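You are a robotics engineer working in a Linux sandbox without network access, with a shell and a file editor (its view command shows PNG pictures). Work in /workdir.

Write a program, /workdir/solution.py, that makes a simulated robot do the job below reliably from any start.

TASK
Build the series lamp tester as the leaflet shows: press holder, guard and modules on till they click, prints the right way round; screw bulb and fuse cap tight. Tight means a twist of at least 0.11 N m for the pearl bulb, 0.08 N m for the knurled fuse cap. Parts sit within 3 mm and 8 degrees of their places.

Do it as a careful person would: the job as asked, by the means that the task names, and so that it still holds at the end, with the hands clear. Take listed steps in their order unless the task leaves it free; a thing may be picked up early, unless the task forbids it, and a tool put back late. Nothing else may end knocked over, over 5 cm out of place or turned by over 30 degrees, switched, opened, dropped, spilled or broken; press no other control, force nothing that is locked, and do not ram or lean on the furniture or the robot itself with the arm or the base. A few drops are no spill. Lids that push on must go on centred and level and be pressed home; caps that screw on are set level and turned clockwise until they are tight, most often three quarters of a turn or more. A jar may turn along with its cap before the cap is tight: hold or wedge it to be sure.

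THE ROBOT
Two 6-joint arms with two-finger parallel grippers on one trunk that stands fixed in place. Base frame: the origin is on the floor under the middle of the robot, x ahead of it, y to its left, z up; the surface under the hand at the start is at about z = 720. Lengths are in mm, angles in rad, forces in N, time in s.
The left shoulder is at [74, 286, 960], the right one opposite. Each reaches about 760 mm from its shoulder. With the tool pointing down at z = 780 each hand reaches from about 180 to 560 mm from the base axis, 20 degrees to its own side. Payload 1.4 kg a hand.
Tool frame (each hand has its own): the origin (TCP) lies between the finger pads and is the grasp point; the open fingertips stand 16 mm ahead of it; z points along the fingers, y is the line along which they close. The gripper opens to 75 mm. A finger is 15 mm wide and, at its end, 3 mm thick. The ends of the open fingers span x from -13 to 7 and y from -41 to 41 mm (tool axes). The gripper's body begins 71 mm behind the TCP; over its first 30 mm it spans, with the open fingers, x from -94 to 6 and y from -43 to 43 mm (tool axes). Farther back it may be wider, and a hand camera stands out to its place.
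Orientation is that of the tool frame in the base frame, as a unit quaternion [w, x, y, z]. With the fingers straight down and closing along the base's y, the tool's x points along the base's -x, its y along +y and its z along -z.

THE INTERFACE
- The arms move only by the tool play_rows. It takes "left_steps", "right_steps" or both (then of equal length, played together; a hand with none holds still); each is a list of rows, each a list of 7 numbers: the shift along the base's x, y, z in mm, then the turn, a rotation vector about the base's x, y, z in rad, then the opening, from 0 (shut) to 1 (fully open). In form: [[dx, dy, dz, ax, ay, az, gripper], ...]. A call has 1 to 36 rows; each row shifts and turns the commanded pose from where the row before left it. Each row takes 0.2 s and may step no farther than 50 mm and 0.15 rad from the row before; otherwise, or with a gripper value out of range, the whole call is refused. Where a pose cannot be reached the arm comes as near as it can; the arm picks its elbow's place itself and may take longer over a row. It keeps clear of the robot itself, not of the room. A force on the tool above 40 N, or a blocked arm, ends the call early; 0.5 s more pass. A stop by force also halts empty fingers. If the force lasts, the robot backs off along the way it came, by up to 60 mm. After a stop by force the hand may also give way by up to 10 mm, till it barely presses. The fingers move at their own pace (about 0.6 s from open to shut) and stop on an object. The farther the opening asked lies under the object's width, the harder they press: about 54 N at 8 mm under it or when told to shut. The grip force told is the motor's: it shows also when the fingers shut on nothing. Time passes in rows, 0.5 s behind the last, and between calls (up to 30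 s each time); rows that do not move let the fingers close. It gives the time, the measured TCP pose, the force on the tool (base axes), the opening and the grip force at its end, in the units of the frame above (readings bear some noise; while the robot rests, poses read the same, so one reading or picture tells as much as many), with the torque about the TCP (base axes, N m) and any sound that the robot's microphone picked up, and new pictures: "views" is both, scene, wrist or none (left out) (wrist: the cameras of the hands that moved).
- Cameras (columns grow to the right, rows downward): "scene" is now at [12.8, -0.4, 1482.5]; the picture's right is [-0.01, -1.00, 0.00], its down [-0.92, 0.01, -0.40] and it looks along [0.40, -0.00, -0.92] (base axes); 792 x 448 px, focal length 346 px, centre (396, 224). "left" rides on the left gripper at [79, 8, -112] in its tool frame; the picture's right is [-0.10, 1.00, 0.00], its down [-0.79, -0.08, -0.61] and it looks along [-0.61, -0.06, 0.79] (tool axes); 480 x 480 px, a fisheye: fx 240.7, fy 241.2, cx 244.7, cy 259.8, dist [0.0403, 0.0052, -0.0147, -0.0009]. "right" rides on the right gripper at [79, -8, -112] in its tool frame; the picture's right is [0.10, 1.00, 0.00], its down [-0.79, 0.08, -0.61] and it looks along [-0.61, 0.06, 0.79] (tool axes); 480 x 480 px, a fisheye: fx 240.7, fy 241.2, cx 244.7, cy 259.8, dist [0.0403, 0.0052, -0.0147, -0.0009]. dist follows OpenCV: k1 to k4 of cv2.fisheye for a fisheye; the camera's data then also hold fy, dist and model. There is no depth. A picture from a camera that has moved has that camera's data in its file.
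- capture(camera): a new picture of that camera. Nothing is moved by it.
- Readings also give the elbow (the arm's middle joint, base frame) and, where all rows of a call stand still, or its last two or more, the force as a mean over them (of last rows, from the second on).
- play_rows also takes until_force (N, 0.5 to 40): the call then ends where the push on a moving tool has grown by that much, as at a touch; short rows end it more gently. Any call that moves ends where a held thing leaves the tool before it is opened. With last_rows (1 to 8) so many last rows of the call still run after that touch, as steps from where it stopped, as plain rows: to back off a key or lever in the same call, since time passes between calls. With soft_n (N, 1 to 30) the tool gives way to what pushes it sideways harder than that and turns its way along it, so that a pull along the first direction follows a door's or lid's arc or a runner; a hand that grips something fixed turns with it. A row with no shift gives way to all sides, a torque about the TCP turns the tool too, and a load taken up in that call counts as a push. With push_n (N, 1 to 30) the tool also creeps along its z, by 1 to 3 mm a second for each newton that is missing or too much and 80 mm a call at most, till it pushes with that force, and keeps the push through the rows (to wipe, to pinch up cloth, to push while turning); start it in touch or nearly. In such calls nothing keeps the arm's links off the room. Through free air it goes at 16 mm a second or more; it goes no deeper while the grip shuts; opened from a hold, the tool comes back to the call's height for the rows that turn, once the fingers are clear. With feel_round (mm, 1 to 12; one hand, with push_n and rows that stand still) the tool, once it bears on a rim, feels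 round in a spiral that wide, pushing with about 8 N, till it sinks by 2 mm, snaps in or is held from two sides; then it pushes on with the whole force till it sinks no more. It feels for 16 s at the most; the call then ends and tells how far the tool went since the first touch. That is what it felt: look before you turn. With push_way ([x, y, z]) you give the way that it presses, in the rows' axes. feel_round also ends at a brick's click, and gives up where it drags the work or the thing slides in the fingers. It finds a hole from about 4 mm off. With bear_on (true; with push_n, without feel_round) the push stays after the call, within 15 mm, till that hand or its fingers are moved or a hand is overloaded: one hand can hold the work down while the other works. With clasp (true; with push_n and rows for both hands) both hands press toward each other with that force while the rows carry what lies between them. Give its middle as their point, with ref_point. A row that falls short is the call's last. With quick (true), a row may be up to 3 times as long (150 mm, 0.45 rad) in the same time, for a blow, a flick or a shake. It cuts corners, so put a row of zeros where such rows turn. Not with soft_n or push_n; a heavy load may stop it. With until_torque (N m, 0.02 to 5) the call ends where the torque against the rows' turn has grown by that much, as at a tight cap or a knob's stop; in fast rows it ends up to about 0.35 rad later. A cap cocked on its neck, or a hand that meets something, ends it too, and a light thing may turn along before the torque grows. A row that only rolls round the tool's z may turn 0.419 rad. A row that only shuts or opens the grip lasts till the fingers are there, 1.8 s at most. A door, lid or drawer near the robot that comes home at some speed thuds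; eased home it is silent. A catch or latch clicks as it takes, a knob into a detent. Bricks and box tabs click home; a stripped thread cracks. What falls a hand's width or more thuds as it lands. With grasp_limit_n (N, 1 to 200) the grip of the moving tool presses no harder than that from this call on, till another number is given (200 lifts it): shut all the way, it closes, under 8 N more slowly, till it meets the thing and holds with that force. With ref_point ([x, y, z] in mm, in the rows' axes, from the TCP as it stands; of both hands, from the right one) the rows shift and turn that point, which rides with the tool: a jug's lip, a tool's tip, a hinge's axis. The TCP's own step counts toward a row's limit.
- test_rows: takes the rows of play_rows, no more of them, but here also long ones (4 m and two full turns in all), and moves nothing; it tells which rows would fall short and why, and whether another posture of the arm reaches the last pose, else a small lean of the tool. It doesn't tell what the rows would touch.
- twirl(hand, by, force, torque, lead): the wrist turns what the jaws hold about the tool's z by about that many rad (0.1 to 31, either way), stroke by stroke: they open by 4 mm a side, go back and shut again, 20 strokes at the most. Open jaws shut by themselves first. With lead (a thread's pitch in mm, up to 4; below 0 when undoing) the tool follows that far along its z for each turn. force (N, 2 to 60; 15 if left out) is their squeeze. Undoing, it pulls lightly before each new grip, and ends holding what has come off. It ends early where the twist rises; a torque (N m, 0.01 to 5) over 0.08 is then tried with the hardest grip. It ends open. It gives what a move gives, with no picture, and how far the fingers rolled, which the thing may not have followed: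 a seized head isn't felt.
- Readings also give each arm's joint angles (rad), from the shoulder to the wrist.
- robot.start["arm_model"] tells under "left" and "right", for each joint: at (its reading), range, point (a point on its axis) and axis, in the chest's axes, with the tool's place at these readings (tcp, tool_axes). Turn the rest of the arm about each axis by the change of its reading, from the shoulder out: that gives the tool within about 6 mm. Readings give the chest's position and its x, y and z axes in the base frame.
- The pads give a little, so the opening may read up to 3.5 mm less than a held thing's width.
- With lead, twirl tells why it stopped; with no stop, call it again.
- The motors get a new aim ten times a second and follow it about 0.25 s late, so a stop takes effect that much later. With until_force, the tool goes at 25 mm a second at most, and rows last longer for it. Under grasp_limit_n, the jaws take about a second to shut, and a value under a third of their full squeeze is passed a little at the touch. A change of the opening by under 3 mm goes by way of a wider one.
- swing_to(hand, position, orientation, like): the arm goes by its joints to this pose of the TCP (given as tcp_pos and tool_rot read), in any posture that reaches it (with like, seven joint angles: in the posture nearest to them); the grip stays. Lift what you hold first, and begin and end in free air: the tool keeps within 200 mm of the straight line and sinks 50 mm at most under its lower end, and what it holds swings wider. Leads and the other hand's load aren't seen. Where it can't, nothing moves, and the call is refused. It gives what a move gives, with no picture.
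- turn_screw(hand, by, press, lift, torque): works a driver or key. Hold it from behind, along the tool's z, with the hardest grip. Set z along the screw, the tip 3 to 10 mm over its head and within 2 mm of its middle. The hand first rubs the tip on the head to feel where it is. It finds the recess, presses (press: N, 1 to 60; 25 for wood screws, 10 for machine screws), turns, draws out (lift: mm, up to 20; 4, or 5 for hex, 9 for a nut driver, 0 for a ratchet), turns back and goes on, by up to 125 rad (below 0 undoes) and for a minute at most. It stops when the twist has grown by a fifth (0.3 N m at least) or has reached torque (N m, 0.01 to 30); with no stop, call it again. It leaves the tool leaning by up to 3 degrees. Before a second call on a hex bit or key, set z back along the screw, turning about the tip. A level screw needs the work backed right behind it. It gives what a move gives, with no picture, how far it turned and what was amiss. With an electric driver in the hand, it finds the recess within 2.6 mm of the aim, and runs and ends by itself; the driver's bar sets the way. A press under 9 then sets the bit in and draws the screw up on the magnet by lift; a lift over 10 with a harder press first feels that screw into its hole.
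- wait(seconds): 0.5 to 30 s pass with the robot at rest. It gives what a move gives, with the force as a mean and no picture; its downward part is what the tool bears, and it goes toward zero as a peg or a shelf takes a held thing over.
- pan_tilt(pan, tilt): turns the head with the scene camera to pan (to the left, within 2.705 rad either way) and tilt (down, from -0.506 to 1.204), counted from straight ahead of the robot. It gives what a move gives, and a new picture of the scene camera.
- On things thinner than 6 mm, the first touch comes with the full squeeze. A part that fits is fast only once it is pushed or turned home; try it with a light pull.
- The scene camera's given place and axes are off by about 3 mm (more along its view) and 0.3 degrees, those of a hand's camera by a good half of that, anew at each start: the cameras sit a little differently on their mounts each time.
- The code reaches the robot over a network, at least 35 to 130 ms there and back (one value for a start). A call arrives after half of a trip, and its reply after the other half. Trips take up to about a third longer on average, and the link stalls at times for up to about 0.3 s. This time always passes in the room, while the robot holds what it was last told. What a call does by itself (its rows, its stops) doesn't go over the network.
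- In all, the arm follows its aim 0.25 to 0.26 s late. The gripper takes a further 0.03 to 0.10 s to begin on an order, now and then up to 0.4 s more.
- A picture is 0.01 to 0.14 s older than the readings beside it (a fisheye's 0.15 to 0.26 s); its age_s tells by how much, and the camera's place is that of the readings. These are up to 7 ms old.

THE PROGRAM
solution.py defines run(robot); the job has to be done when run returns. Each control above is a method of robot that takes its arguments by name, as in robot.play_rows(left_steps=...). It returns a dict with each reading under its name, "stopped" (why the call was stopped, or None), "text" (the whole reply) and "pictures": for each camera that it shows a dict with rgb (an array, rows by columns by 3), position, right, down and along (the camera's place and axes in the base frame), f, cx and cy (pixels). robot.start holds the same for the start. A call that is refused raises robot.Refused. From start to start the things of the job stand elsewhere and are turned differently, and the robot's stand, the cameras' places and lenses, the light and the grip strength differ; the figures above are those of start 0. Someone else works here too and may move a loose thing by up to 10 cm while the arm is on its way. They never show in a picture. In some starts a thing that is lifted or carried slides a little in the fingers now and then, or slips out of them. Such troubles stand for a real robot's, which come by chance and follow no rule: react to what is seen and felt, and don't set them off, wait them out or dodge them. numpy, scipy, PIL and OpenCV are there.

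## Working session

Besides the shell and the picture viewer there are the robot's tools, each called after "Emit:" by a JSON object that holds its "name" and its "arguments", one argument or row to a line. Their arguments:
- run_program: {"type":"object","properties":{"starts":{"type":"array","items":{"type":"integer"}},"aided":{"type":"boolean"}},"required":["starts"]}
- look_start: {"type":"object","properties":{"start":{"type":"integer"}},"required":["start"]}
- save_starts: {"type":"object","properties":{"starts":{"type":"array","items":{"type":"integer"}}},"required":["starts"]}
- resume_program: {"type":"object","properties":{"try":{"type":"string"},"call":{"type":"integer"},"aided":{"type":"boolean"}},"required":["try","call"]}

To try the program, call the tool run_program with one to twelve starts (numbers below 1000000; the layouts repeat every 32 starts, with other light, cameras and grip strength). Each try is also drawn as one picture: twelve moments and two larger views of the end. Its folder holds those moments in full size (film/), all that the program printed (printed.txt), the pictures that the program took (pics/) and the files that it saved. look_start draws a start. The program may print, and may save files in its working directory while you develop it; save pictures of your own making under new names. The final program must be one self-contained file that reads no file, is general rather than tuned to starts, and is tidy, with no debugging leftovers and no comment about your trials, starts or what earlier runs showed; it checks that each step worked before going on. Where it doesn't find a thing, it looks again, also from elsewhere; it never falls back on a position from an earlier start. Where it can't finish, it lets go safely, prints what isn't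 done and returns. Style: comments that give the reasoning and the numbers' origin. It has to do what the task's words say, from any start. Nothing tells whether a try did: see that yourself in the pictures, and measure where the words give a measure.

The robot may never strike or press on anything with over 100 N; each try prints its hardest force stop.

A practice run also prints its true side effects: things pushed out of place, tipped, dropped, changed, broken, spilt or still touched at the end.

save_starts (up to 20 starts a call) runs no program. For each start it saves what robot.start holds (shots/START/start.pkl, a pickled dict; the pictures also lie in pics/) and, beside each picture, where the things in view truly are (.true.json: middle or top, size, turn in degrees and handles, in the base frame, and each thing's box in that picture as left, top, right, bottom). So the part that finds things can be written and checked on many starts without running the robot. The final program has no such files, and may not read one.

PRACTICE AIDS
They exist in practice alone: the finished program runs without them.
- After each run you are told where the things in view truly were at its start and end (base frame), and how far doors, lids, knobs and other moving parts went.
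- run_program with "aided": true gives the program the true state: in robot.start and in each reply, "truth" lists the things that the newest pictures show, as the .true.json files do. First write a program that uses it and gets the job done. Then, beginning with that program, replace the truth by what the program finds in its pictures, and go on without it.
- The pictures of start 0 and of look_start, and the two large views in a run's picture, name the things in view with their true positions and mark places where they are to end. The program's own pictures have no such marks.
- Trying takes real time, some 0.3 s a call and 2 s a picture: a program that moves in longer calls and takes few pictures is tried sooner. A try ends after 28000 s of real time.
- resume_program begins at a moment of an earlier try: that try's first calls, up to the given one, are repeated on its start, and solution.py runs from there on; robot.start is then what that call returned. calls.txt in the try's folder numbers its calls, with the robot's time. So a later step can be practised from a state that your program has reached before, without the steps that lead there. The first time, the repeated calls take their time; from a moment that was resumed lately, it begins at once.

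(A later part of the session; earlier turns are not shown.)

```bash
cd /workdir; cat src/p8_job.py; cat dev/wrap.py
```

```text
# ----------------------------------------------------------------------------------- the job

# For the left hand (x, y, yaw, tilt): between them these views cover its half of the table twice.
OUTLOOKS = ((370, 390, .4, 0), (550, 350, 0, .3), (520, 120, -.3, .3), (370, 90, 0, 0))
CLOSE_LOOK = 55     # this far over a grip, the fingertips are 20 mm or more over any part
SURE = .1           # from close by, parts score 0.2 to 0.7 and clutter up to 0.07


class Job:
    def __init__(self, robot):
        self.bench = Bench()
        self.arms = [Arm(robot, hand, self.bench.rig) for hand in SIDE]
        self.planner = Planner(self.bench, self.arms)
        self.out = list(self.arms)          # the arms that are not parked
        self.surveys = 0
        self.taken_at = None                # the pose at which the held part was picked up
        self.fast = None                    # the last part that clicked or came tight

    @property
    def carrier(self):
        return next((arm for arm in self.arms if arm.part), None)

    def park(self, but=None):
        for arm in [arm for arm in self.out if arm is not but]:
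            arm.move(*self.planner.route(arm, tool((300, 400 * SIDE[arm.hand], 960))))
            self.out.remove(arm)

    def travel(self, arm, goal):
        """Only one arm at a time is out, so they never meet."""
        self.park(but=arm)
        self.out = [arm]
        arm.move(*self.planner.route(arm, goal))

    def look(self, arm):
        """A picture, and the case's pose in it if that shows."""
        self.bench.rig.age(arm.hand)
        view = arm.look()
        masked = view.without(arm.load, 6)
        case = self.bench.track(masked, 'case', .15)
        view.camera = masked.camera
        return view, case

    def survey(self, wanted):
        """Finds everything anew.  From the second time on, the wanted part may have tumbled."""
        bench, views = self.bench, []
        shift = rot(Z * 2.4 * self.surveys) @ X * 25 * (self.surveys > 0)       # other views each time
        for arm in self.arms:
            side = SIDE[arm.hand]
            for x, y, yaw, tilt in OUTLOOKS:
                outlook = tool(shift + (x, y * side, 930), yaw * side, tilt)
                self.travel(arm, arm.raised(outlook, 50 if arm.part else 0))
                bench.rig.age(arm.hand)
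                views.append(arm.look().without(arm.load, 6))
        self.park()
        self.surveys += 1
        entered, bench.entered, bench.loose = bench.entered, {}, {}
        bench.find_landmarks(views)
        bench.entered = entered
        if 'case' not in bench.found:
            raise Trouble('the case is not to be seen')
        # Big parts come first, so that their edges are not taken for small ones.
        for part in sorted(PARTS, key=lambda part: -np.ptp(hull(part.shape), axis=0).prod()):
            if part not in bench.fitted + list(entered) + [arm.part for arm in self.arms]:
                sure, T = bench.search(views, part, tumbled=part is wanted and self.surveys > 1)
                #@ dbg('survey', part, T, f'{sure:.2f}')
                if sure > .6 * SURE and not bench.at_mouth(part, T):
                    bench.loose[part] = T
                elif part is wanted and self.surveys > 1:       # its mouth hides much of it, so that takes a close look
                    bench.entered[part] = part.start

    def approach(self, part):
        """Brings a hand over the part and finds it there, or within the 10 cm by which it may have been moved."""
        bench = self.bench
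        if part not in bench.loose:
            raise Trouble(f'the {part.name} is not to be seen')
        arm, grip, width = self.planner.pick(part)
        for _ in range(5):
            expected, looker = bench.loose[part], arm
            arm.opening = OPEN
            self.travel(arm, arm.raised(expected @ grip, CLOSE_LOOK))
            view, _ = self.look(arm)
            sure, T = bench.search([view], part, not upright(expected), expected)
            #@ dbg('close', part, T, f'{sure:.2f}')
            if sure < SURE:
                bench.let_down.append((part, expected[:3, 3]))
                raise Trouble(f'the {part.name} is not where it was')
            bench.loose[part] = bench.turn_right(view, part, T) if part.light and upright(T) else T
            #@ part.light and dbg('print', part, bench.loose[part], f'{bench.contrast(view, part, bench.loose[part]):.2f}')
            arm, grip, width = self.planner.pick(part)
            if arm is looker and alike(arm.pose, arm.raised(bench.loose[part] @ grip, CLOSE_LOOK), 20, .3):
                return arm, grip, width
        raise Trouble(f'the {part.name} cannot be pinned down')

    def grasp(self, arm, part, width, squeeze):
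        arm.set_fingers(0, grasp_limit_n=squeeze)
        #@ dbg('width', None, None, arm.hand, arm.width, 'tilt', round(np.degrees(np.arccos(-arm.pose[2, 2]))))
        if not -4.5 < arm.width - width < 2:                # the pads give by up to 3.5 mm
            arm.set_fingers(width + SPARE)
            self.planner.failed.append(arm.pose)
            raise Trouble(f'the fingers did not close on the {part.name}')

    def withdraw(self, arm):
        arm.move(up(arm.pose, 8), arm.raised(arm.pose, CLOSE_LOOK), pace=.6)

    def fetch(self, part):
        """Picks the part up, if a last look shows it between the fingers."""
        bench = self.bench
        arm, grip, width = self.approach(part)
        T = bench.loose[part]
        arm.opening = width + SPARE
        arm.move(arm.raised(T @ grip, CLOSE_LOOK))
        arm.move(up(T @ grip, 10), T @ grip, pace=.5, free=False)
        view, scenery = arm.look(), bench.fixtures() + bench.parts(but=part)
        tilt = .01 if T[2, 2] > .999 else .04
        found = fit(view, part.shape, T, doubt([2, 2, 1.2, tilt, tilt, .03]), scenery=scenery, spacing=2)
        if found.count < 15:                # something hides it, so the look from above has to do
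            found = Fit(T, 1)
        elif found.score < .65:             # a finger may have pushed it
            starts = [pose(shift) @ T for shift in grid((-5, 0, 5), (-5, 0, 5)).reshape(-1, 3)]
            pushed = best_fit(view, part.shape, T, doubt([5, 5, 1.2, tilt, tilt, .2]), starts, scenery)
            found = pushed if pushed.score > found.score + .1 else found
        #@ dbg('at', part, found.pose, f'{found.score:.2f}/{found.count} moved {g6(gap(found.pose, T))} arm off {g6(gap(arm.pose, found.pose @ grip))}')
        if found.score < .55:
            print(f'the {part.name} is not between the fingers; looking again')
            self.planner.failed.append(arm.pose)
            return self.withdraw(arm)
        arm.land(found.pose @ grip, 1.8)
        held = inv(arm.pose) @ found.pose
        self.grasp(arm, part, width, part.squeeze)
        arm.part, arm.held, arm.gripped = part, held, arm.width
        self.taken_at = found.pose
        del bench.loose[part]
        arm.move(up(arm.pose, bench.rise(part, found.pose)), pace=.4)

    def inspect(self, arm, view, touched=False):
        """Measures how the held part sits in the fingers.  Returns the line of sight.

        A picture tells little along that line, so there the old figure stands unless the part has clearly slid.
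        """
        guess, shape = arm.pose @ arm.held, arm.part.shape
        scenery = self.bench.fixtures() if arm.part.over else ()        # the bulb hides some of the guard
        sight = unit(guess[:3, 3] - view.camera[:3, 3])
        # A push on its foot swings it about the line between the pads.
        swing = np.r_[np.cross(arm.pose[:3, 1], guess[:3, 3] - carry(arm.pose, PAD_MIDDLE)), arm.pose[:3, 1]]
        cov = doubt([2, 2, 2, .012, .012, .015]) + np.outer(swing, swing) * (.04 if touched else .01) ** 2
        cov[:3, :3] -= np.outer(sight, sight) * (2 ** 2 - .3 ** 2)
        found = fit(view, shape, guess, cov, (5, 3, 2, 2), scenery=scenery, spacing=2)
        if found.score < .65:
            cov = doubt([4, 1, 4, .015, .015, .015], arm.pose[:3, :3]) + np.outer(swing, swing) * .15 ** 2
            starts = [up(nudge(guess, swing * angle), -drop) for drop in (0, 5, 10) for angle in (-.15, 0, .15)]
            slid = best_fit(view, shape, guess, cov, starts, scenery)
            found = slid if slid.score > found.score + .2 else found
        #@ dbg('in hand', None, None, f'{found.score:.2f}/{found.count} {g6(gap(found.pose, guess))}')
        if found.score < .4:
            raise Trouble(f'the {arm.part.name} does not show in the fingers')
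        arm.held = inv(arm.pose) @ found.pose
        return sight

    def let_go(self, arm):
        arm.push(0)
        arm.set_fingers(arm.gripped + SPARE)
        self.withdraw(arm)

    def set_down(self, arm, T):
        self.travel(arm, arm.raised(T @ inv(arm.held), arm.part.sunk + 25))
        with suppress(Trouble):             # if the picture shows nothing sure, the old figure has to do
            self.inspect(arm, self.look(arm)[0])
        goal = T @ inv(arm.held)
        arm.land(up(goal, 8), 3)
        arm.move(up(goal, -4), pace=.3, free=False)         # the soft arm makes a newton of those 4 mm
        self.bench.loose[arm.part] = T
        self.let_go(arm)

    def insert(self, arm, T):
        """Puts the held part into its mouth: it hovers 3 mm over that till a picture shows it in line, then goes down."""
        bench, part = self.bench, arm.part
        in_case = inv(bench.rig.landmark('case')) @ T
        hover, stuck, misses = part.mouth + part.over + 3, False, 0
        self.travel(arm, arm.raised(T @ inv(arm.held), hover + 22))
        for attempt in range(30):
            view, case = self.look(arm)
            if case is None:
                raise Trouble('the case is not where it was')
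            sight = self.inspect(arm, view, stuck)
            # If it keeps missing, the error is likely where the picture is blind: toward or away from the camera.
            seat = pose(unit(sight * [1, 1, 0]) * (0, 0, 1.5, -1.5, 3, -3)[misses]) @ case @ in_case
            offset = gap(arm.pose @ arm.held, seat)
            #@ dbg('STUCK' if stuck else 'offset', part, arm.pose @ arm.held, g6(offset))
            if stuck and abs(offset[2] - part.mouth) < 6 and np.linalg.norm(offset[3:5]) < .05:
                # It stands on the rim, and that tells how far along the line of sight it is.
                arm.held = inv(arm.pose) @ pose(sight * (part.mouth - offset[2]) / sight[2]) @ arm.pose @ arm.held
                offset[2] = part.mouth
            goal = seat @ inv(arm.held)
            if stuck:
                arm.push(0)
                arm.move(up(arm.pose, 10), pace=.5, free=False)
                hover, stuck, misses = min(hover, max(offset[2], part.mouth) + 3), False, misses + 1
                if misses == 6:
                    break
            elif abs(offset[2] - hover) < 3 and np.all(abs(offset[:2]) < part.play + attempt / 40):
                stuck = not self.go_in(arm, goal)
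                if not stuck:
                    return
                continue
            arm.land(up(goal, hover), .6 * part.play)
        raise Trouble(f'the {part.name} does not go into its mouth')

    def go_in(self, arm, goal):
        """Lowers the part into its mouth, and tells whether it went in.  On the rim it is shaken under a light push."""
        def below(height):
            #@ dbg('went', None, None, g6(gap(arm.pose, goal)))
            return arm.clicked or gap(arm.pose, goal)[2] < height
        part, arm.clicked = arm.part, False
        arm.move(up(goal, part.mouth - 9), pace=.3, free=False)
        for force in (2.5, 4):
            if not below(part.mouth - 4):
                arm.shake(up(goal, part.mouth), force)
        # A thread's mouth is wide, but a part that is set on it 2 mm off its middle tips over.
        if not below(part.mouth - 4) or (part.thread and np.hypot(*gap(arm.pose, goal)[:2]) > 1.8):
            return False
        if not arm.clicked:
            arm.move(up(goal, part.start - 3), pace=.3, free=False)
        return below(max(part.mouth - 7, part.mouth / 2))

    def press_home(self, arm):
        """The catches take some 12 N.  At 35 N the robot would stop by itself."""
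        for force in (8, 14, 20):
            if not arm.clicked:
                arm.push(force)
                #@ dbg('push', None, None, force, arm.clicked, arm.pose[2, 3].round(1))
        return arm.clicked

    def deliver(self, arm):
        bench, part = self.bench, arm.part
        T, seated = self.planner.destination(arm, self.taken_at)
        #@ dbg('to', None, None, seated, T[:3, 3].round(), T[2, :3].round(1))
        if not seated:
            return self.set_down(arm, T)
        try:
            self.insert(arm, T)
            if part.press and self.press_home(arm):
                self.fast = part
        except Trouble:
            if not arm.part and bench.at_mouth(part, arm.pose @ arm.held):      # it slipped right over its mouth
                bench.entered[part] = part.start
            raise
        bench.entered[part] = part.start
        self.let_go(arm)
        self.check(arm, part)

    def check(self, arm, part):
        """Measures how deep the part sits in its mouth.  If it is home and fast, it counts as fitted."""
        bench = self.bench
        view, case = self.look(arm)
        if case is None:
            raise Trouble('the case is not where it was')
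        del bench.entered[part]
        height = bench.depth(view, part, case @ pose(part.seat))
        if height is None:
            sure, T = bench.search([view], part, True, bench.seat(part))
            #@ dbg('close', part, T, f'{sure:.2f} by its mouth')
            if sure < SURE:
                raise Trouble(f'the {part.name} is not in its mouth')
            bench.loose[part] = T
        elif height < 2 and (self.fast is part or not (part.press or part.thread)):
            bench.fitted.append(part)
        else:
            bench.entered[part] = height

    def visit(self, part, steps):
        """Brings the best hand for a stroke over a part that is in its mouth, and checks on it."""
        arm, grip, width, angles = self.planner.stroke(part, steps)
        arm.opening = width + SPARE
        self.travel(arm, arm.raised(self.bench.seat(part) @ turn(Z * angles[0]) @ grip, CLOSE_LOOK + self.bench.entered[part]))
        self.check(arm, part)
        return arm, grip, width, angles

    def press(self, part):
        """Presses a part that is in its mouth home, with the fingertips on its rim."""
        arm, grip, width, angles = self.visit(part, 0)
        if not (part.press and part in self.bench.entered):
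            return
        goal = up(self.bench.seat(part) @ turn(Z * angles[0]) @ grip, self.bench.entered[part] + part.press[0] - part.holds[0][0])
        arm.set_fingers(width - part.press[1])
        arm.land(up(goal, 4), .8)
        arm.clicked = False
        arm.move(up(goal, -4), pace=.3, free=False)
        self.press_home(arm)
        self.fast = part                    # it clicked, or was pressed so firmly that it must have done so before
        arm.push(0)
        arm.move(up(arm.pose, 8), arm.raised(arm.pose, 40), pace=.6)
        arm.set_fingers(width + SPARE)
        self.check(arm, part)

    def screw(self, part):
        """Turns the part clockwise about the upright, stroke by stroke, till a fresh grip soon meets the twist."""
        bench = self.bench
        pitch, turns, twist, squeeze = part.thread
        arm, grip, width, angles = self.visit(part, 7)
        if part not in bench.entered:
            return
        seat, height = bench.seat(part), bench.entered[part]

        def arc(angles, height):
            return arm.solve(np.array([up(seat, height) @ turn(Z * angle) @ grip for angle in angles]))
        arm.move(*(up(seat, height + rise) @ turn(Z * angles[0]) @ grip for rise in (10, 0)), pace=.5)
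        for _ in range(int((turns + 1.5) * 2 * np.pi / np.ptp(angles))):
            self.grasp(arm, part, width, squeeze)
            before = arm.pose
            ran_free = arm.follow(arc(angles[1:], height - 2), free=False, until_torque=twist)
            turned = -yaw_of(arm.pose @ inv(before))
            #@ dbg('stroke', part, None, ran_free, round(turned, 2), 'of', np.ptp(angles).round(2), 'h', round(height, 1), 'w', arm.width, arm.reading[arm.hand + '_grip_force'], arm.reading[arm.hand + '_ft_torque'])
            arm.set_fingers(width + SPARE)
            if not ran_free and turned < .5:
                self.fast = part
                break
            height = max(0, height - pitch * turned / 2 / np.pi)
            arm.follow(arc(angles[angles > angles[0] - max(turned, .1)][::-1], height))
        self.withdraw(arm)
        self.check(arm, part)

    def install(self, part):
        """Takes the next step for the part, whatever state it is in, till it is fitted."""
        for _ in range(12):
            if self.carrier:
                self.deliver(self.carrier)
            elif part not in self.bench.entered:
                self.fetch(part)
            elif part.thread:
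                self.screw(part)
            else:
                self.press(part)
            if part in self.bench.fitted:
                return
        raise Trouble(f'the {part.name} does not get home')

    def build(self):
        """Fits the parts in the leaflet's order.  After any trouble it surveys the table again."""
        for part in PARTS:
            self.planner.failed = []
            for attempt in range(8):
                try:
                    if attempt or not self.surveys:
                        self.survey(part)
                    if attempt > 1 and self.carrier:        # this grip has failed twice: take it afresh
                        self.set_down(self.carrier, self.planner.destination(self.carrier, self.taken_at, home=False)[0])
                    self.install(part)
                    print(f'the {part.name} is fitted')
                    break
                except Trouble as trouble:
                    print(f'{trouble}; looking again')
            else:
                return

    def finish(self):
        """Puts back what a hand still holds, and takes both hands clear."""
        with suppress(Trouble):
            if self.carrier:
                self.set_down(self.carrier, self.taken_at)
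        with suppress(Trouble):
            self.park()
        missing = [part.name for part in PARTS if part not in self.bench.fitted]
        print(f'not done: {", ".join(missing)}' if missing else 'the lamp tester is built')


def run(robot):
    job = Job(robot)
    job.build()
    job.finish()
"dev wrapper: logs calls (with truth) while the program itself never sees the truth"
import pickle,time,cv2,sys,os
class Proxy:
    def __init__(s,robot):
        s._r=robot; s.Refused=robot.Refused; s.log=[]; s.truth={}; s.tag=''; s.t0=time.time(); s.extra=lambda:{}
        s.start=s._note('start',{},robot.start)
    def _note(s,fn,kw,r):
        for t in r.get('truth') or []: s.truth[t['name']]=t
        d={k:v for k,v in r.items() if k not in('pictures','arm_model','text')}
        hand=next((h for h in('left','right') if h+'_steps' in kw),None)
        notes=[l for l in r.get('text','').split('\n') if not l.startswith(('time_s','left','right','chest','head','stops so far'))]
        d.update(tag=s.tag,hand=hand,fn=fn,kw=kw,notes=notes,wall=time.time()-s.t0,cpu=time.process_time(),**s.extra())
        d['pictures']={c:dict(p,rgb=cv2.imencode('.png',p['rgb'])[1]) for c,p in (r.get('pictures') or {}).items() if fn!='start'}
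        s.log.append(d); s.last=d
        if fn!='start' and (r.get('stopped') or notes): print(f'   [{len(s.log)-1} {s.tag}]',r.get('stopped'),notes)
        return {k:v for k,v in r.items() if k!='truth'}
    def play_rows(s,**kw): return s._note('play_rows',kw,s._r.play_rows(**kw))
    def save(s): pickle.dump(s.log,open('log.pkl','wb'))
TN={'voltmeter':'voltmeter','switch':'switch module','outlet':'outlet module','fuse':'beige fuse','fuse cap':'knurled fuse cap','lamp holder':'lamp holder','bulb':'pearl bulb','guard':'bulb guard'}
def trial(sol,robot,only=None,body=None,cheat=False,drops=0,tries=5):
    "runs the job with logging; prints the estimates against the truth (in the case's frame)"
    import numpy as np, functools, traceback
    np.set_printoptions(linewidth=200,suppress=True,precision=2); cv2.setNumThreads(1)
    out=sys.stdout; sys.stdout=open('dbg.txt','w',buffering=1)
    start=int(os.getcwd().split('start')[-1])
    if isinstance(only,dict): only=only.get(start)
    if isinstance(drops,dict): drops=drops.get(start,0)
    if isinstance(only,str): only=[p.name for i,p in enumerate(sol.PARTS) if str(i) in only]
    r=Proxy(robot); job=sol.Job(r); b=job.bench
    r.extra=lambda:dict(rig=b.rig.state.copy(),held={a.hand:(a.part.name,a.held) for a in job.arms if a.part},fitted=[p.name for p in b.fitted],loose={p.name:T for p,T in b.loose.items()},shade=b.table_shade,mounts=b.rig.mounts,found=list(b.found),entered={p.name:h for p,h in b.entered.items()})
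    def dbg(what,part,T,*a):
        s=''
        t=part and r.truth.get(TN[part.name]); c=r.truth.get('tester case')
        if t and c:
            R=sol.rot(sol.Z*np.radians(c['yaw']+90)); p=R.T@(np.array([*t['centre'][:2],t['foot_top_z'][0]])-[*c['centre'][:2],770])
            s=f"| true {(p-part.seat).round(0)} yaw {(t['yaw']-c['yaw']+180)%360-180:.0f} tilt {t['tilt']}"
            if T is not None and what in('survey','close','print','at'):
                E=sol.inv(b.rig.landmark('case'))@T; s=f"| err {(E[:3,3]-p).round(1)} yaw {(np.degrees(sol.yaw_of(E))-t['yaw']+c['yaw']+180)%360-180:.0f} tilt {np.degrees(np.arccos(min(1,E[2,2]))):.0f}/{t['tilt']}"
        print(f"{len(r.log)-1} t{r.last['time_s']:.0f} {what}",part.name if part else '',*a,s,flush=True)
    sol.dbg=dbg
    if cheat:
        real=b.search
        def search(views,part,tumbled=False,*a):
            t=r.truth.get(TN[part.name]); c=r.truth.get('tester case')
            if len(views)==1 or not t: return real(views,part,tumbled,*a)
            C=sol.pose([*c['centre'][:2],770],sol.rot(sol.Z*np.radians(c['yaw']+90)))
            T=b.rig.landmark('case')@sol.inv(C)@sol.pose([*t['centre'][:2],t['foot_top_z'][0]],sol.rot(sol.Z*np.radians(t['yaw']+90)))
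            if t['tilt']<2: return .9,T
            return real(views,part,True,T) if tumbled or part.name not in dropped[-1:] else (0,None)
        b.search=search
    dropped=[]
    if drops:
        import random; rnd=random.Random(start); play=sol.Arm.play
        left={p.name:(drops if isinstance(drops,int) else drops.count(str(i))) for i,p in enumerate(sol.PARTS)}
        def dropping(arm,path,*a,**k):
            if arm.part and left[arm.part.name] and len(path)>5 and rnd.random()<.8:
                name=arm.part.name; left[name]-=1; dropped.append(name); play(arm,path[:rnd.randint(2,len(path))],still=0)
                dbg('DROP',arm.part,None,(arm.pose@arm.held)[:3,3].round()); arm.part=None
                arm.opening=arm.gripped+20; play(arm,[],still=3); arm.opening=0; play(arm,[],still=2)
                raise sol.Trouble(f'the {name} was dropped on purpose')
            return play(arm,path,*a,**k)
        sol.Arm.play=dropping
    for name in 'survey approach fetch set_down insert go_in press_home let_go check press screw'.split():
        def wrap(f,name=name):
            def g(*a,**k):
                old=r.tag; r.tag=name
                try: return f(*a,**k)
                finally: r.tag=old
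            return g
        setattr(job,name,wrap(getattr(job,name)))
    try:
        if body: body(job,r)
        elif only:
            job.survey(sol.PARTS[0])
            for p in sol.PARTS:
                if p.name in only:
                    job.planner.failed=[]
                    for k in range(tries):
                        try:
                            if k: job.survey(p)
                            if k>2 and job.carrier: job.set_down(job.carrier, job.planner.destination(job.carrier, job.taken_at, home=False)[0])
                            job.install(p); print('FITTED',p.name); break
                        except sol.Trouble as e: print('TROUBLE',e)
                    else:
                        print('GIVEN UP',p.name)
                        if job.carrier or p in sol.PARTS[3:]: break
                        b.entered={}
        else: job.build()
        job.finish()
    except Exception: traceback.print_exc(file=sys.stdout)
    finally:
        print('DONE',len(b.fitted),'sim',r.last['time_s'],'wall',round(time.time()-r.t0),'cpu',round(time.process_time()),'MB',__import__('resource').getrusage(0).ru_maxrss//1024); r.save()
        sys.stdout=out; print('fitted',len(b.fitted))
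```

```bash
cd /workdir; cp -r src dev/src_020; for s in 96 105 107 109 110 111 115 123; do echo == $s; awk '/fuse is fitted/,/fuse cap is fitted/' runs/020_start$s/dbg.txt | grep -v -e "stroke" -e "width" -e 'survey' | cut -c1-190 | head -34; done
```

```text
== 96
the fuse is fitted
152 t346 close fuse cap 0.53 | err [-0.1 -0.8 -0.2] yaw -171 tilt 0/0
155 t350 at fuse cap 0.81/70 moved [-0.6 -0.5 -0.9] [0.1 0.  0. ] arm off [ 0.4 -0.3  1.8] [ 0.   0.1 -0.2] | err [-0.7 -1.3 -1. ] yaw -171 tilt 0/0
158 t356 to  True [549. -89. 774.] [0. 0. 1.] 
160 t361 in hand  0.73/41 [0.3 0.5 0.4] [ 0.  -0.1  0. ] 
160 t361 offset fuse cap [ 0.6 -2.8 42.4] [ 0.  -0.3 -0.2] | true [ 1. -3. 43.] yaw 111 tilt 0
163 t366 in hand  0.79/42 [ 0.   0.1 -0. ] [ 0.  -0.1 -0. ] 
163 t366 offset fuse cap [-0.2  1.8 20.3] [ 0.   0.1 -0. ] | true [ 0.  2. 20.] yaw 111 tilt 0
168 t379 in hand  0.79/42 [ 0. -0. -0.] [ 0.  -0.1 -0. ] 
168 t379 offset fuse cap [-1.3  0.  17.6] [-0.   0.3  0.2] | true [-1.  0. 18.] yaw 111 tilt 0
169 t380 went  [1.3 0.7 8.2] [ 0.2 -0.4 -0. ] 
169 t380 went  [1.3 0.7 8.2] [ 0.2 -0.4 -0. ] 
169 t380 went  [1.3 0.7 8.2] [ 0.2 -0.4 -0. ] 
170 t381 went  [1.3 0.2 5.6] [ 0.1 -0.3 -0. ] 
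174 t387 check fuse cap 0.74/34 merit 0.68 [ 0.  -0.   3.9] [0. 0. 0.] | true [0. 0. 5.] yaw 142 tilt 0
176 t391 check fuse cap 0.69/36 merit 0.70 [ 0.2 -0.   4.2] [ 0.  0. -0.] | true [0. 0. 5.] yaw 142 tilt 0
   [219 screw] stopped in row 6 (right hand): the torque grew by the amount asked; the commanded pose is now the measured one ['stopped in row 6 (right hand): the torque grew by the amount a
222 t554 check fuse cap 0.89/35 merit 0.72 [ 0.  -0.  -0.7] [-0.  0. -0.] | true [0. 0. 0.] yaw 149 tilt 0
the fuse cap is fitted
== 105
the fuse is fitted
185 t410 close fuse cap 0.52 | err [ 0.4  0.2 -1. ] yaw -62 tilt 0/0
188 t415 at fuse cap 0.81/75 moved [-0.2 -0.7 -0.6] [-0.1  0.  -0. ] arm off [0.9 1.9 1.2] [ 0.1  0.1 -0.1] | err [ 0.1 -0.4 -1.5] yaw -62 tilt 0/0
191 t420 to  True [ 647. -288.  774.] [0. 0. 1.] 
193 t425 in hand  0.64/50 [0.3 0.2 0.4] [-0.   0.1 -0. ] 
193 t425 offset fuse cap [-0.8 -0.4 42.9] [ 0.1 -0.3 -0.1] | true [-1.  0. 43.] yaw 121 tilt 0
198 t437 in hand  0.71/49 [-0.   0.1 -0.1] [-0.1  0.1  0. ] 
198 t437 offset fuse cap [-0.7  2.1 19.6] [0.1 0.2 0.4] | true [-1.  2. 20.] yaw 122 tilt 0
203 t450 in hand  0.71/49 [ 0.1 -0.   0. ] [-0.   0.1  0. ] 
203 t450 offset fuse cap [-2.9 -0.6 15.6] [-0.1  0.5  0. ] | true [-3.  0. 16.] yaw 121 tilt 1
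208 t463 in hand  0.70/50 [ 0.  -0.1 -0. ] [-0.  0. -0.] 
208 t463 offset fuse cap [ 1.7  0.4 21.4] [ 0.1 -0.2 -0.1] | true [ 1.  1. 22.] yaw 121 tilt 0
213 t477 in hand  0.70/50 [-0.1  0.2 -0.2] [-0.1 -0.   0. ] 
213 t477 offset fuse cap [-1.8 -0.5 16.2] [-0.3  0.1 -0.1] | true [-2.  0. 17.] yaw 121 tilt 0
218 t490 in hand  0.67/49 [ 0.1 -0.2  0.1] [-0.   0.1 -0. ] 
218 t490 offset fuse cap [ 1.4 -0.2 23.6] [-0.1 -0.2 -0. ] | true [ 1.  0. 24.] yaw 121 tilt 0
221 t497 in hand  0.63/49 [-0.1  0.  -0.1] [-0.1  0.2  0. ] 
221 t497 offset fuse cap [ 0.5 -0.1 18.5] [-0.1  0.1  0.1] | true [ 0.  0. 19.] yaw 121 tilt 0
222 t499 went  [ 0.9 -0.5 10.4] [-0.1 -0.2 -0.1] 
222 t499 went  [ 0.9 -0.5 10.4] [-0.1 -0.2 -0.1] 
222 t499 went  [ 0.9 -0.5 10.4] [-0.1 -0.2 -0.1] 
223 t500 went  [-0.   0.1  3.6] [-0.1 -0.2 -0.1] 
227 t505 check fuse cap 0.69/39 merit 0.60 [ 0.1 -0.1  3.8] [ 0.  0. -0.] | true [0. 0. 5.] yaw 121 tilt 0
229 t510 check fuse cap 0.72/40 merit 0.60 [ 0.1 -0.   3.9] [-0. -0. -0.] | true [0. 0. 5.] yaw 121 tilt 0
   [276 screw] stopped in row 18 (right hand): the torque grew by the amount asked; the commanded pose is now the measured one ['stopped in row 18 (right hand): the torque grew by the amount
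   [280 screw] stopped in row 3 (right hand): the torque grew by the amount asked; the commanded pose is now the measured one ['stopped in row 3 (right hand): the torque grew by the amount a
283 t684 check fuse cap 0.75/40 merit 0.65 [ 0.1 -0.1 -0.8] [ 0.  0. -0.] | true [0. 0. 0.] yaw 122 tilt 0
the fuse cap is fitted
== 107
the fuse is fitted
169 t380 close fuse cap 0.56 | err [-1.4  0.3 -0.5] yaw 44 tilt 0/0
172 t385 at fuse cap 0.57/74 moved [-0.2  0.3  0.1] [-0. -0.  0.] arm off [0.4 0.8 0.9] [ 0.   0.1 -0. ] | err [-1.6  0.6 -0.5] yaw 44 tilt 0/0
174 t388 to  True [599. -87. 774.] [0. 0. 1.] 
176 t393 in hand  0.69/49 [0.2 0.7 0.6] [-0. -0. -0.] 
176 t393 offset fuse cap [ 1.1  5.4 42.8] [ 0.2 -0.3 -0.1] | true [ 2.  6. 43.] yaw -44 tilt 0
182 t407 in hand  0.67/49 [0. 0. 0.] [-0.   0.1 -0. ] 
182 t407 offset fuse cap [-1.3 -1.6 15.1] [-0.2  0.7  0. ] | true [-1. -1. 15.] yaw -43 tilt 1
186 t418 in hand  0.67/49 [-0.  0. -0.] [-0.  0.  0.] 
186 t418 offset fuse cap [ 0.2 -0.5 20.5] [ 0.1 -0.1 -0.2] | true [ 1.  0. 21.] yaw -44 tilt 0
187 t419 went  [ 1.6  1.2 12.7] [ 0.3 -0.6  0.1] 
188 t422 went  [-4.5 -0.6  8.8] [-0.4  1.4  0.2] 
188 t422 went  [-4.5 -0.6  8.8] [-0.4  1.4  0.2] 
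190 t424 in hand  0.63/49 [-0.  -0.1  0.1] [-0.1  0.6 -0. ] 
190 t424 STUCK fuse cap [-4.7 -1.7  8.1] [-0.5  2.   0. ] | true [-4. -1.  8.] yaw -43 tilt 2
198 t442 in hand  0.67/49 [-0.   0.1 -0.1] [-0. -0.  0.] 
198 t442 offset fuse cap [-0.8  0.6 17.5] [-0.1  0.3  0. ] | true [ 0.  1. 18.] yaw -43 tilt 0
199 t443 went  [ 1.3 -0.  10.3] [ 0.2 -0.5  0.1] 
199 t443 went  [ 1.3 -0.  10.3] [ 0.2 -0.5  0.1] 
199 t443 went  [ 1.3 -0.  10.3] [ 0.2 -0.5  0.1] 
200 t444 went  [1.9 1.3 5.7] [ 0.2 -0.6 -0.1] 
205 t451 check fuse cap 0.77/39 merit 0.64 [-0.2  0.8  8.4] [-0.1 -0.   0. ] | true [4. 2. 4.] yaw -45 tilt 8
207 t455 check fuse cap 0.55/40 merit 0.61 [ 1.2 -0.6  8.2] [ 0.   0.1 -0. ] | true [4. 2. 4.] yaw -45 tilt 8
   [270 screw] stopped in row 6 (right hand): the torque grew by the amount asked; the commanded pose is now the measured one ['stopped in row 6 (right hand): the torque grew by the amount a
273 t656 check fuse cap 0.79/39 merit 0.69 [ 0.  -0.1 -0.8] [ 0. -0. -0.] | true [0. 0. 0.] yaw -119 tilt 0
the fuse cap is fitted
== 109
the fuse is fitted
158 t361 close fuse cap 0.59 | err [-0.2 -0.3 -0.6] yaw -70 tilt 0/0
161 t366 at fuse cap 0.86/59 moved [-0.5  1.1 -0.4] [-0.1  0.  -0. ] arm off [ 0.5 -0.   0.8] [ 0.5 -0.   0.2] | err [-0.8  0.8 -1. ] yaw -70 tilt 0/0
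163 t368 to  True [ 548. -189.  774.] [0. 0. 1.] 
165 t374 in hand  0.89/27 [ 0.  -0.2  0.1] [ 0.   0.1 -0. ] 
165 t374 offset fuse cap [ 3.1 -1.7 44. ] [-0.5 -0.7  0. ] | true [ 3. -2. 43.] yaw 11 tilt 1
171 t388 in hand  0.84/25 [ 0.6 -0.8  0.4] [-0.2  0.  -0. ] 
171 t388 offset fuse cap [ 1.2  0.6 19.4] [-0.4  0.   0.3] | true [ 1.  1. 19.] yaw 12 tilt 0
172 t390 went  [0.3 0.6 9.6] [-0.1  0.  -0. ] 
172 t390 went  [0.3 0.6 9.6] [-0.1  0.  -0. ] 
172 t390 went  [0.3 0.6 9.6] [-0.1  0.  -0. ] 
173 t391 went  [0.8 1.  6.3] [ 0.4 -0.1  0.1] 
178 t398 check fuse cap 0.96/28 merit 0.75 [-0.3 -0.  -4.1] [-0. -0.  0.] | true [-1.  4.  4.] yaw 11 tilt 8
180 t406 check fuse cap 0.18/34 merit 0.40 [-0.2  0.1  9.1] [-0. -0.  0.] | true [-1.  4.  4.] yaw 11 tilt 8
180 t406 close fuse cap 0.39 by its mouth | err [0.4 2.3 4.2] yaw -12 tilt 14/8
182 t418 close fuse cap 0.53 | err [0.9 2.1 4.5] yaw -10 tilt 14/8
185 t428 at fuse cap 0.69/55 moved [-1.  -1.1 -0.4] [-0.1  1.6  0.2] arm off [2.5 1.7 1.9] [ 0.1 -1.5 -0.2] | err [-0.1  1.   4.1] yaw -10 tilt 13/8
188 t434 to  True [ 548. -188.  774.] [0. 0. 1.] 
190 t446 in hand  0.61/23 [ 0.6  0.6 -0.2] [ 0.2 -0.  -0. ] 
190 t446 offset fuse cap [-0.7  3.4 39.8] [0.  0.8 0.3] | true [ 0.  3. 35.] yaw -155 tilt 20
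194 t454 in hand  0.64/22 [ 0.8 -1.2  0.5] [-0.1  0.  -0. ] 
194 t454 offset fuse cap [ 1.7 -1.6 20.1] [-0.2  0.2 -0.1] | true [ 1. -1. 14.] yaw -156 tilt 19
197 t462 in hand  0.67/21 [ 0.4 -0.1  0. ] [-0.1  0.  -0. ] 
197 t462 offset fuse cap [ 0.6 -1.4 19.1] [-0.2  0.2 -0. ] | true [ 0.  0. 13.] yaw -156 tilt 20
201 t472 in hand  0.71/21 [-0.3  0.  -0.1] [-0.1  0.  -0. ] 
201 t472 offset fuse cap [-0.8 -0.9 20.6] [-0.2  0.1 -0.2] | true [-2.  0. 15.] yaw -156 tilt 20
202 t474 went  [ 1.4 -0.5 11.6] [-0.  -0.6  0. ] 
202 t474 went  [ 1.4 -0.5 11.6] [-0.  -0.6  0. ] 
202 t474 went  [ 1.4 -0.5 11.6] [-0.  -0.6  0. ] 
203 t475 went  [1.3 0.3 9. ] [ 0.1 -0.6  0. ] 
207 t480 check fuse cap 0.67/15 merit 0.56 [  0.3   0.1 -13.9] [-0.  0.  0.] | true [ 1.  5. -2.] yaw -143 tilt 30
209 t488 check fuse cap 0.50/36 merit 0.51 [-0.8  0.4 10.1] [-0.  -0.1  0. ] | true [ 1.  5. -2.] yaw -143 tilt 30
   [256 screw] stopped in row 6 (right hand): the torque grew by the amount asked; the commanded pose is now the measured one ['stopped in row 6 (right hand): the torque grew by the amount a
259 t657 check fuse cap 0.94/31 merit 0.74 [-0.   0.  -1.1] [-0. -0.  0.] | true [0. 0. 0.] yaw 129 tilt 0
== 110
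the fuse is fitted
164 t368 close fuse cap 0.26 | err [ 0.4 -1.1 -0.1] yaw -176 tilt 0/0
167 t380 close fuse cap 0.49 | err [0.3 1.2 0.2] yaw -176 tilt 0/0
170 t384 at fuse cap 0.81/75 moved [-0.3  0.   0.4] [ 0.  -0.1 -0. ] arm off [-1.5 -0.5 -2.9] [-0.2  0.7  0. ] | err [-0.   1.2  0.7] yaw -176 tilt 0/0
174 t392 to  True [498. -88. 774.] [0. 0. 1.] 
176 t397 in hand  0.72/50 [-0.   0.3  0.2] [ 0.1 -0.1  0. ] 
176 t397 offset fuse cap [ 2.9  0.2 40. ] [ 0.5 -0.3 -0.1] | true [ 2.  0. 41.] yaw 176 tilt 0
180 t405 in hand  0.72/50 [-0.  0. -0.] [ 0.1 -0.1  0. ] 
180 t405 offset fuse cap [-0.7  0.6 19.5] [-0.   0.   0.3] | true [-1.  0. 21.] yaw 176 tilt 0
181 t407 went  [ 1.9  0.3 10. ] [ 0.3 -0.5  0. ] 
181 t407 went  [ 1.9  0.3 10. ] [ 0.3 -0.5  0. ] 
181 t407 went  [ 1.9  0.3 10. ] [ 0.3 -0.5  0. ] 
182 t407 in hand  0.70/50 [0.1 0.  0.1] [ 0.1 -0.2  0. ] 
182 t407 STUCK fuse cap [ 2.1  1.9 10.6] [ 0.4 -0.7  0.3] | true [ 1.  1. 12.] yaw 176 tilt 0
189 t423 in hand  0.65/54 [-0.2 -0.1 -0.7] [-0.1  0.1 -0. ] 
189 t423 offset fuse cap [ 1.7 -0.  20.2] [ 0.1 -0.2 -0. ] | true [ 8.  4. 16.] yaw 176 tilt 0
194 t436 in hand  0.65/54 [ 0.1  0.1 -0.1] [-0.1  0.1  0. ] 
194 t436 offset fuse cap [ 1.9  0.3 20. ] [ 0.1 -0.2 -0. ] | true [ 8.  4. 16.] yaw 176 tilt 0
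197 t443 in hand  0.61/54 [ 0.1  0.  -0.1] [-0.1  0.2 -0. ] 
197 t443 offset fuse cap [ 1.2  0.4 19.9] [ 0.  -0.3  0. ] | true [ 7.  4. 16.] yaw 176 tilt 0
198 t445 went  [ 3.3  1.5 18.3] [ 0.5 -1.1  0.1] 
199 t448 went  [ 1.5 -0.2 19. ] [ 0.2 -0.3 -0.1] 
200 t451 went  [ 2.5  0.  18.7] [ 0.2 -0.6 -0. ] 
201 t451 in hand  0.65/54 [ 0.3  0.2 -0.4] [ 0.7 -1.3  0. ] 
201 t451 STUCK fuse cap [ 2.8  1.5 19.3] [ 1. -2. -0.] | true [ 9.  5. 16.] yaw 176 tilt 1
208 t467 in hand  0.69/54 [0.4 0.2 0.6] [-0.   0.1  0. ] 
208 t467 offset fuse cap [-3.2 -2.9 17.4] [-0.3  0.6 -0.3] | true [ 0. -1. 16.] yaw 176 tilt 2
213 t480 in hand  0.72/54 [ 0.  0. -0.] [0.  0.1 0. ] 
213 t480 offset fuse cap [-1.   0.2 16.6] [0.1 0.2 0.2] | true [ 1.  2. 16.] yaw 176 tilt 2
214 t482 went  [ 2.5  2.1 15.5] [ 0.5 -0.9  0. ] 
215 t485 went  [ 0.   0.7 15.9] [ 0.  -0.  -0.1] 
216 t488 went  [-0.5 -0.1 15. ] [0.  0.2 0.1] 
217 t489 in hand  0.72/54 [-0.  0. -0.] [-0.1  0.2  0. ] 
217 t489 STUCK fuse cap [ 0.3  0.1 15.9] [0.1 0.2 0.1] | true [ 3.  2. 15.] yaw 176 tilt 2
== 111
the fuse is fitted
142 t303 close fuse cap 0.58 | err [-0.5 -0.4 -0.6] yaw 4 tilt 0/0
145 t308 at fuse cap 0.83/72 moved [-0.5  0.  -0.3] [ 0.   0.1 -0. ] arm off [ 0.2 -0.   1.1] [-0.  -0.2  0.2] | err [-1.  -0.4 -0.8] yaw 4 tilt 0/0
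147 t310 to  True [ 598. -137.  774.] [0. 0. 1.] 
149 t314 in hand  0.69/45 [1.2 0.2 1.5] [-0. -0.  0.] 
149 t314 offset fuse cap [ 3.3  0.1 43.9] [ 0.1 -0.5 -0.2] | true [ 3.  0. 44.] yaw -49 tilt 1
153 t323 in hand  0.69/45 [ 0.  0. -0.] [-0.  0.  0.] 
153 t323 offset fuse cap [-0.2 -1.  17.1] [-0.2  0.1  0. ] | true [ 0. -1. 17.] yaw -49 tilt 0
154 t324 went  [ 1.9  0.5 10.6] [ 0.1 -0.5  0.2] 
154 t324 went  [ 1.9  0.5 10.6] [ 0.1 -0.5  0.2] 
154 t324 went  [ 1.9  0.5 10.6] [ 0.1 -0.5  0.2] 
155 t325 in hand  0.69/45 [ 0.  0. -0.] [-0.   0.1 -0. ] 
155 t325 STUCK fuse cap [ 2.6 -0.  11.7] [-0.  -0.5  0. ] | true [ 3.  0. 12.] yaw -49 tilt 1
163 t342 in hand  0.69/48 [-0.1 -0.1 -0.4] [-0.   0.1  0. ] 
163 t342 offset fuse cap [-0.4  0.5 20. ] [0.1 0.1 0.1] | true [ 5.  3. 16.] yaw -49 tilt 0
164 t343 went  [ 1.   0.3 18. ] [ 0.  -0.3  0. ] 
165 t346 went  [ 0.1  0.5 18.6] [ 0.1 -0.  -0.1] 
166 t349 went  [-0.3 -0.2 18.2] [ 0.1  0.1 -0.1] 
167 t350 in hand  0.71/49 [ 0.3  0.1 -0.2] [ 0.4 -1.4  0. ] 
167 t350 STUCK fuse cap [ 0.2  0.3 19.4] [ 0.3 -1.4 -0.2] | true [ 5.  2. 16.] yaw -49 tilt 0
174 t365 in hand  0.69/45 [0.3 0.1 0.3] [-0.  0. -0.] 
174 t365 offset fuse cap [-1.1 -0.  18.2] [-0.1  0.1  0.2] | true [ 1.  1. 18.] yaw -49 tilt 1
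175 t367 went  [ 1.4 -0.   8.2] [ 0.1 -0.4 -0. ] 
175 t367 went  [ 1.4 -0.   8.2] [ 0.1 -0.4 -0. ] 
175 t367 went  [ 1.4 -0.   8.2] [ 0.1 -0.4 -0. ] 
176 t368 went  [0.9 0.6 5.3] [ 0.1 -0.3 -0. ] 
180 t373 check fuse cap 0.74/38 merit 0.60 [-0.   0.4  9.3] [-0. -0.  0.] | true [4. 2. 4.] yaw -49 tilt 8
182 t378 check fuse cap 0.42/36 merit 0.31 [ 0.   0.  -1.8] [ 0. -0.  0.] | true [4. 2. 4.] yaw -49 tilt 8
182 t378 close fuse cap 0.29 by its mouth | err [-0.1 -3.9  3. ] yaw 54 tilt 14/8
185 t389 close fuse cap 0.40 | err [-1.   1.   3.1] yaw 49 tilt 0/8
188 t395 at fuse cap 0.78/72 moved [-2.5 -3.2 -2.5] [-0.  -0.1  0. ] arm off [2.7 3.2 4.2] [ 0.2 -0.1 -0.2] | err [-3.5 -2.2  0.6] yaw 49 tilt 0/8
192 t404 to  True [ 601. -136.  774.] [0. 0. 1.] 
194 t406 in hand  0.65/43 [0.4 0.6 0.7] [-0.   0.1  0. ] 
194 t406 offset fuse cap [ 2.4  1.6 46. ] [ 0.2 -0.2  0. ] | true [ 3.  2. 44.] yaw -49 tilt 9
== 115
the fuse is fitted
147 t335 close fuse cap 0.56 | err [ 0.2 -0.7 -0.3] yaw -125 tilt 0/0
150 t340 at fuse cap 0.72/43 moved [-0.4  0.5 -0.4] [-0. -0.  0.] arm off [ 0.1 -2.   0.7] [-0.   0.   0.1] | err [-0.2 -0.2 -0.7] yaw -125 tilt 0/0
153 t345 to  True [498. -37. 774.] [0. 0. 1.] 
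155 t349 in hand  0.74/46 [-0.4 -1.   0.2] [-0. -0. -0.] 
155 t349 offset fuse cap [-0.3 -3.6 43.7] [-0.2 -0.3 -0.3] | true [-1. -3. 44.] yaw 137 tilt 1
161 t364 in hand  0.70/46 [0. 0. 0.] [-0.  0.  0.] 
161 t364 offset fuse cap [-0.1 -0.3 18.1] [-0.   0.1  0.1] | true [ 0.  0. 18.] yaw 137 tilt 1
162 t365 went  [ 1.9 -0.9 11.7] [-0.3 -0.3 -0.2] 
162 t365 went  [ 1.9 -0.9 11.7] [-0.3 -0.3 -0.2] 
162 t365 went  [ 1.9 -0.9 11.7] [-0.3 -0.3 -0.2] 
163 t366 in hand  0.70/46 [-0. -0.  0.] [-0. -0.  0.] 
163 t366 STUCK fuse cap [ 1.8 -1.8 12.2] [-0.3 -0.3 -0. ] | true [ 1. -1. 13.] yaw 137 tilt 1
168 t376 in hand  0.69/48 [-0.1  0.1 -0.3] [0.1 0.1 0. ] 
168 t376 offset fuse cap [-0.8 -0.3 19.5] [ 0.   0.2 -0.1] | true [ 3. -3. 16.] yaw 137 tilt 1
169 t377 went  [-0.2  0.2  9.6] [-0.  -0.1 -0.1] 
169 t377 went  [-0.2  0.2  9.6] [-0.  -0.1 -0.1] 
169 t377 went  [-0.2  0.2  9.6] [-0.  -0.1 -0.1] 
170 t378 went  [-0.5 -0.3  8.4] [-0.1 -0.   0.1] 
175 t384 check fuse cap 0.92/38 merit 0.64 [-0.3 -0.6 10. ] [ 0. -0. -0.] | true [ 4. -3.  3.] yaw 136 tilt 12
178 t395 check fuse cap 0.39/31 merit 0.22 [-0.1 -0.  -1. ] [-0. -0.  0.] | true [ 4. -3.  3.] yaw 136 tilt 12
178 t395 close fuse cap 0.37 by its mouth | err [-0.8  1.8  4.2] yaw -126 tilt 14/12
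180 t404 close fuse cap 0.35 | err [-1.2 -1.   4. ] yaw -142 tilt 14/12
182 t416 close fuse cap 0.31 | err [-0.6  3.3  4.2] yaw -130 tilt 14/12
185 t424 at fuse cap 0.87/55 moved [ 0.2 -3.5 -1.6] [-0.1  2.4  0.3] arm off [-3.2  1.3 -5.4] [-0.5 -1.4 -0.4] | err [-0.3 -0.2  2.6] yaw -129 tilt 16/12
189 t433 to  True [499. -36. 774.] [0. 0. 1.] 
191 t439 in hand  0.71/21 [-2.2  1.   1. ] [ 0.2  0.1 -0. ] 
191 t439 offset fuse cap [-3.  0. 36.] [ 0.1  0.8 -0.3] | true [-3.  0. 34.] yaw 148 tilt 4
197 t454 in hand  0.77/22 [-0.7 -0.1  0.1] [ 0.2  0.2 -0. ] 
197 t454 offset fuse cap [-0.9  1.4 21.3] [0.2 0.2 0.2] | true [-1.  1. 19.] yaw 148 tilt 4
202 t466 in hand  0.68/22 [-0.1  0.  -0.1] [0.2 0.2 0. ] 
202 t466 offset fuse cap [ 0.4  0.1 19.4] [0.4 0.1 0.2] | true [ 1.  0. 17.] yaw 148 tilt 4
203 t468 went  [-1.3 -0.8  6.7] [-0.1  0.  -0.2] 
203 t468 went  [-1.3 -0.8  6.7] [-0.1  0.  -0.2] 
== 123
the fuse is fitted
142 t315 close fuse cap 0.44 | err [ 0.1  1.3 -0.1] yaw 157 tilt 0/0
145 t320 at fuse cap 0.78/81 moved [-0.6 -0.9 -0.5] [ 0.1 -0.1 -0. ] arm off [-0.9  1.3 -2.1] [0.2 0.6 0. ] | err [-0.5  0.4 -0.6] yaw 157 tilt 0/0
151 t334 to  True [ 548. -188.  774.] [0. 0. 1.] 
153 t339 in hand  0.68/50 [-0.6  0.6  0.2] [ 0.1 -0.1  0. ] 
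153 t339 offset fuse cap [ 1.   4.5 40.5] [ 0.7 -0.9  0.3] | true [ 0.  3. 42.] yaw -156 tilt 0
156 t344 in hand  0.68/50 [-0. -0. -0.] [ 0.1 -0.1 -0. ] 
156 t344 offset fuse cap [-0.  -1.1 18.3] [-0.   0.2 -0.2] | true [-1. -2. 19.] yaw -157 tilt 1
157 t346 went  [ 1.4  0.7 12.3] [-0.  -0.7  0.1] 
158 t349 went  [-2.9 -0.9 10.3] [-0.3  0.8  0.1] 
158 t349 went  [-2.9 -0.9 10.3] [-0.3  0.8  0.1] 
159 t349 in hand  0.60/50 [ 0.  0. -0.] [ 0.3 -0.2 -0. ] 
159 t349 STUCK fuse cap [-2.6 -1.7 10.6] [-0.   0.5 -0. ] | true [-4. -3. 11.] yaw -156 tilt 2
167 t366 in hand  0.62/53 [-0.1 -0.  -0.5] [-0.3  0.3 -0. ] 
167 t366 offset fuse cap [-0.3 -0.6 20.3] [-0.4  0.5  0. ] | true [ 5.  6. 16.] yaw -156 tilt 2
168 t368 went  [ 3.3  1.3 18.5] [ 0.5 -0.9  0.1] 
169 t371 went  [ 2.9  1.6 19. ] [ 0.3 -0.6  0.2] 
170 t374 went  [ 2.2  1.1 18.5] [ 0.4 -0.8  0.2] 
171 t374 in hand  0.52/54 [-0.  -0.4 -0.9] [ 0.3 -0.2  0. ] 
171 t374 STUCK fuse cap [ 3.7  1.5 18.8] [ 0.7 -1.1  0.3] | true [ 9.  8. 16.] yaw -156 tilt 0
178 t390 in hand  0.62/53 [0.3 0.6 1. ] [-0.   0.1  0. ] 
178 t390 offset fuse cap [-2.9 -1.9 16.2] [-0.   0.2 -0.4] | true [ 0.  1. 15.] yaw -156 tilt 2
180 t394 in hand  0.68/53 [ 0.   0.  -0.1] [-0.1  0.1 -0. ] 
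180 t394 offset fuse cap [-0.4 -0.6 17.8] [-0.1  0.2 -0.2] | true [ 3.  2. 16.] yaw -156 tilt 1
181 t396 went  [ 3.5  0.6 16.1] [ 0.3 -1.1 -0.2] 
182 t399 went  [ 0.8 -0.4 16.6] [-0.1 -0.1  0.1] 
183 t402 went  [ 0.9 -0.5 15.9] [-0.   0.1 -0. ] 
184 t403 in hand  0.68/53 [-0. -0. -0.] [-0.3  0.3 -0. ] 
184 t403 STUCK fuse cap [ 1.4 -0.1 17.1] [-0.5  0.5  0.1] | true [ 4.  3. 16.] yaw -156 tilt 1
189 t412 in hand  0.68/53 [0.1 0.1 0.2] [0.1 0.  0. ] 
189 t412 offset fuse cap [ 0.6  4.1 18.5] [ 0.3 -0.   0.2] | true [ 0.  3. 18.] yaw -156 tilt 1
191 t416 in hand  0.68/53 [-0.  0. -0.] [ 0.1 -0.  -0. ] 
191 t416 offset fuse cap [-0.9 -0.5 17.7] [0.1 0.2 0. ] | true [-1. -1. 18.] yaw -156 tilt 1
192 t418 went  [ 0.4  0.6 10.7] [ 0.  -0.5 -0. ] 
```

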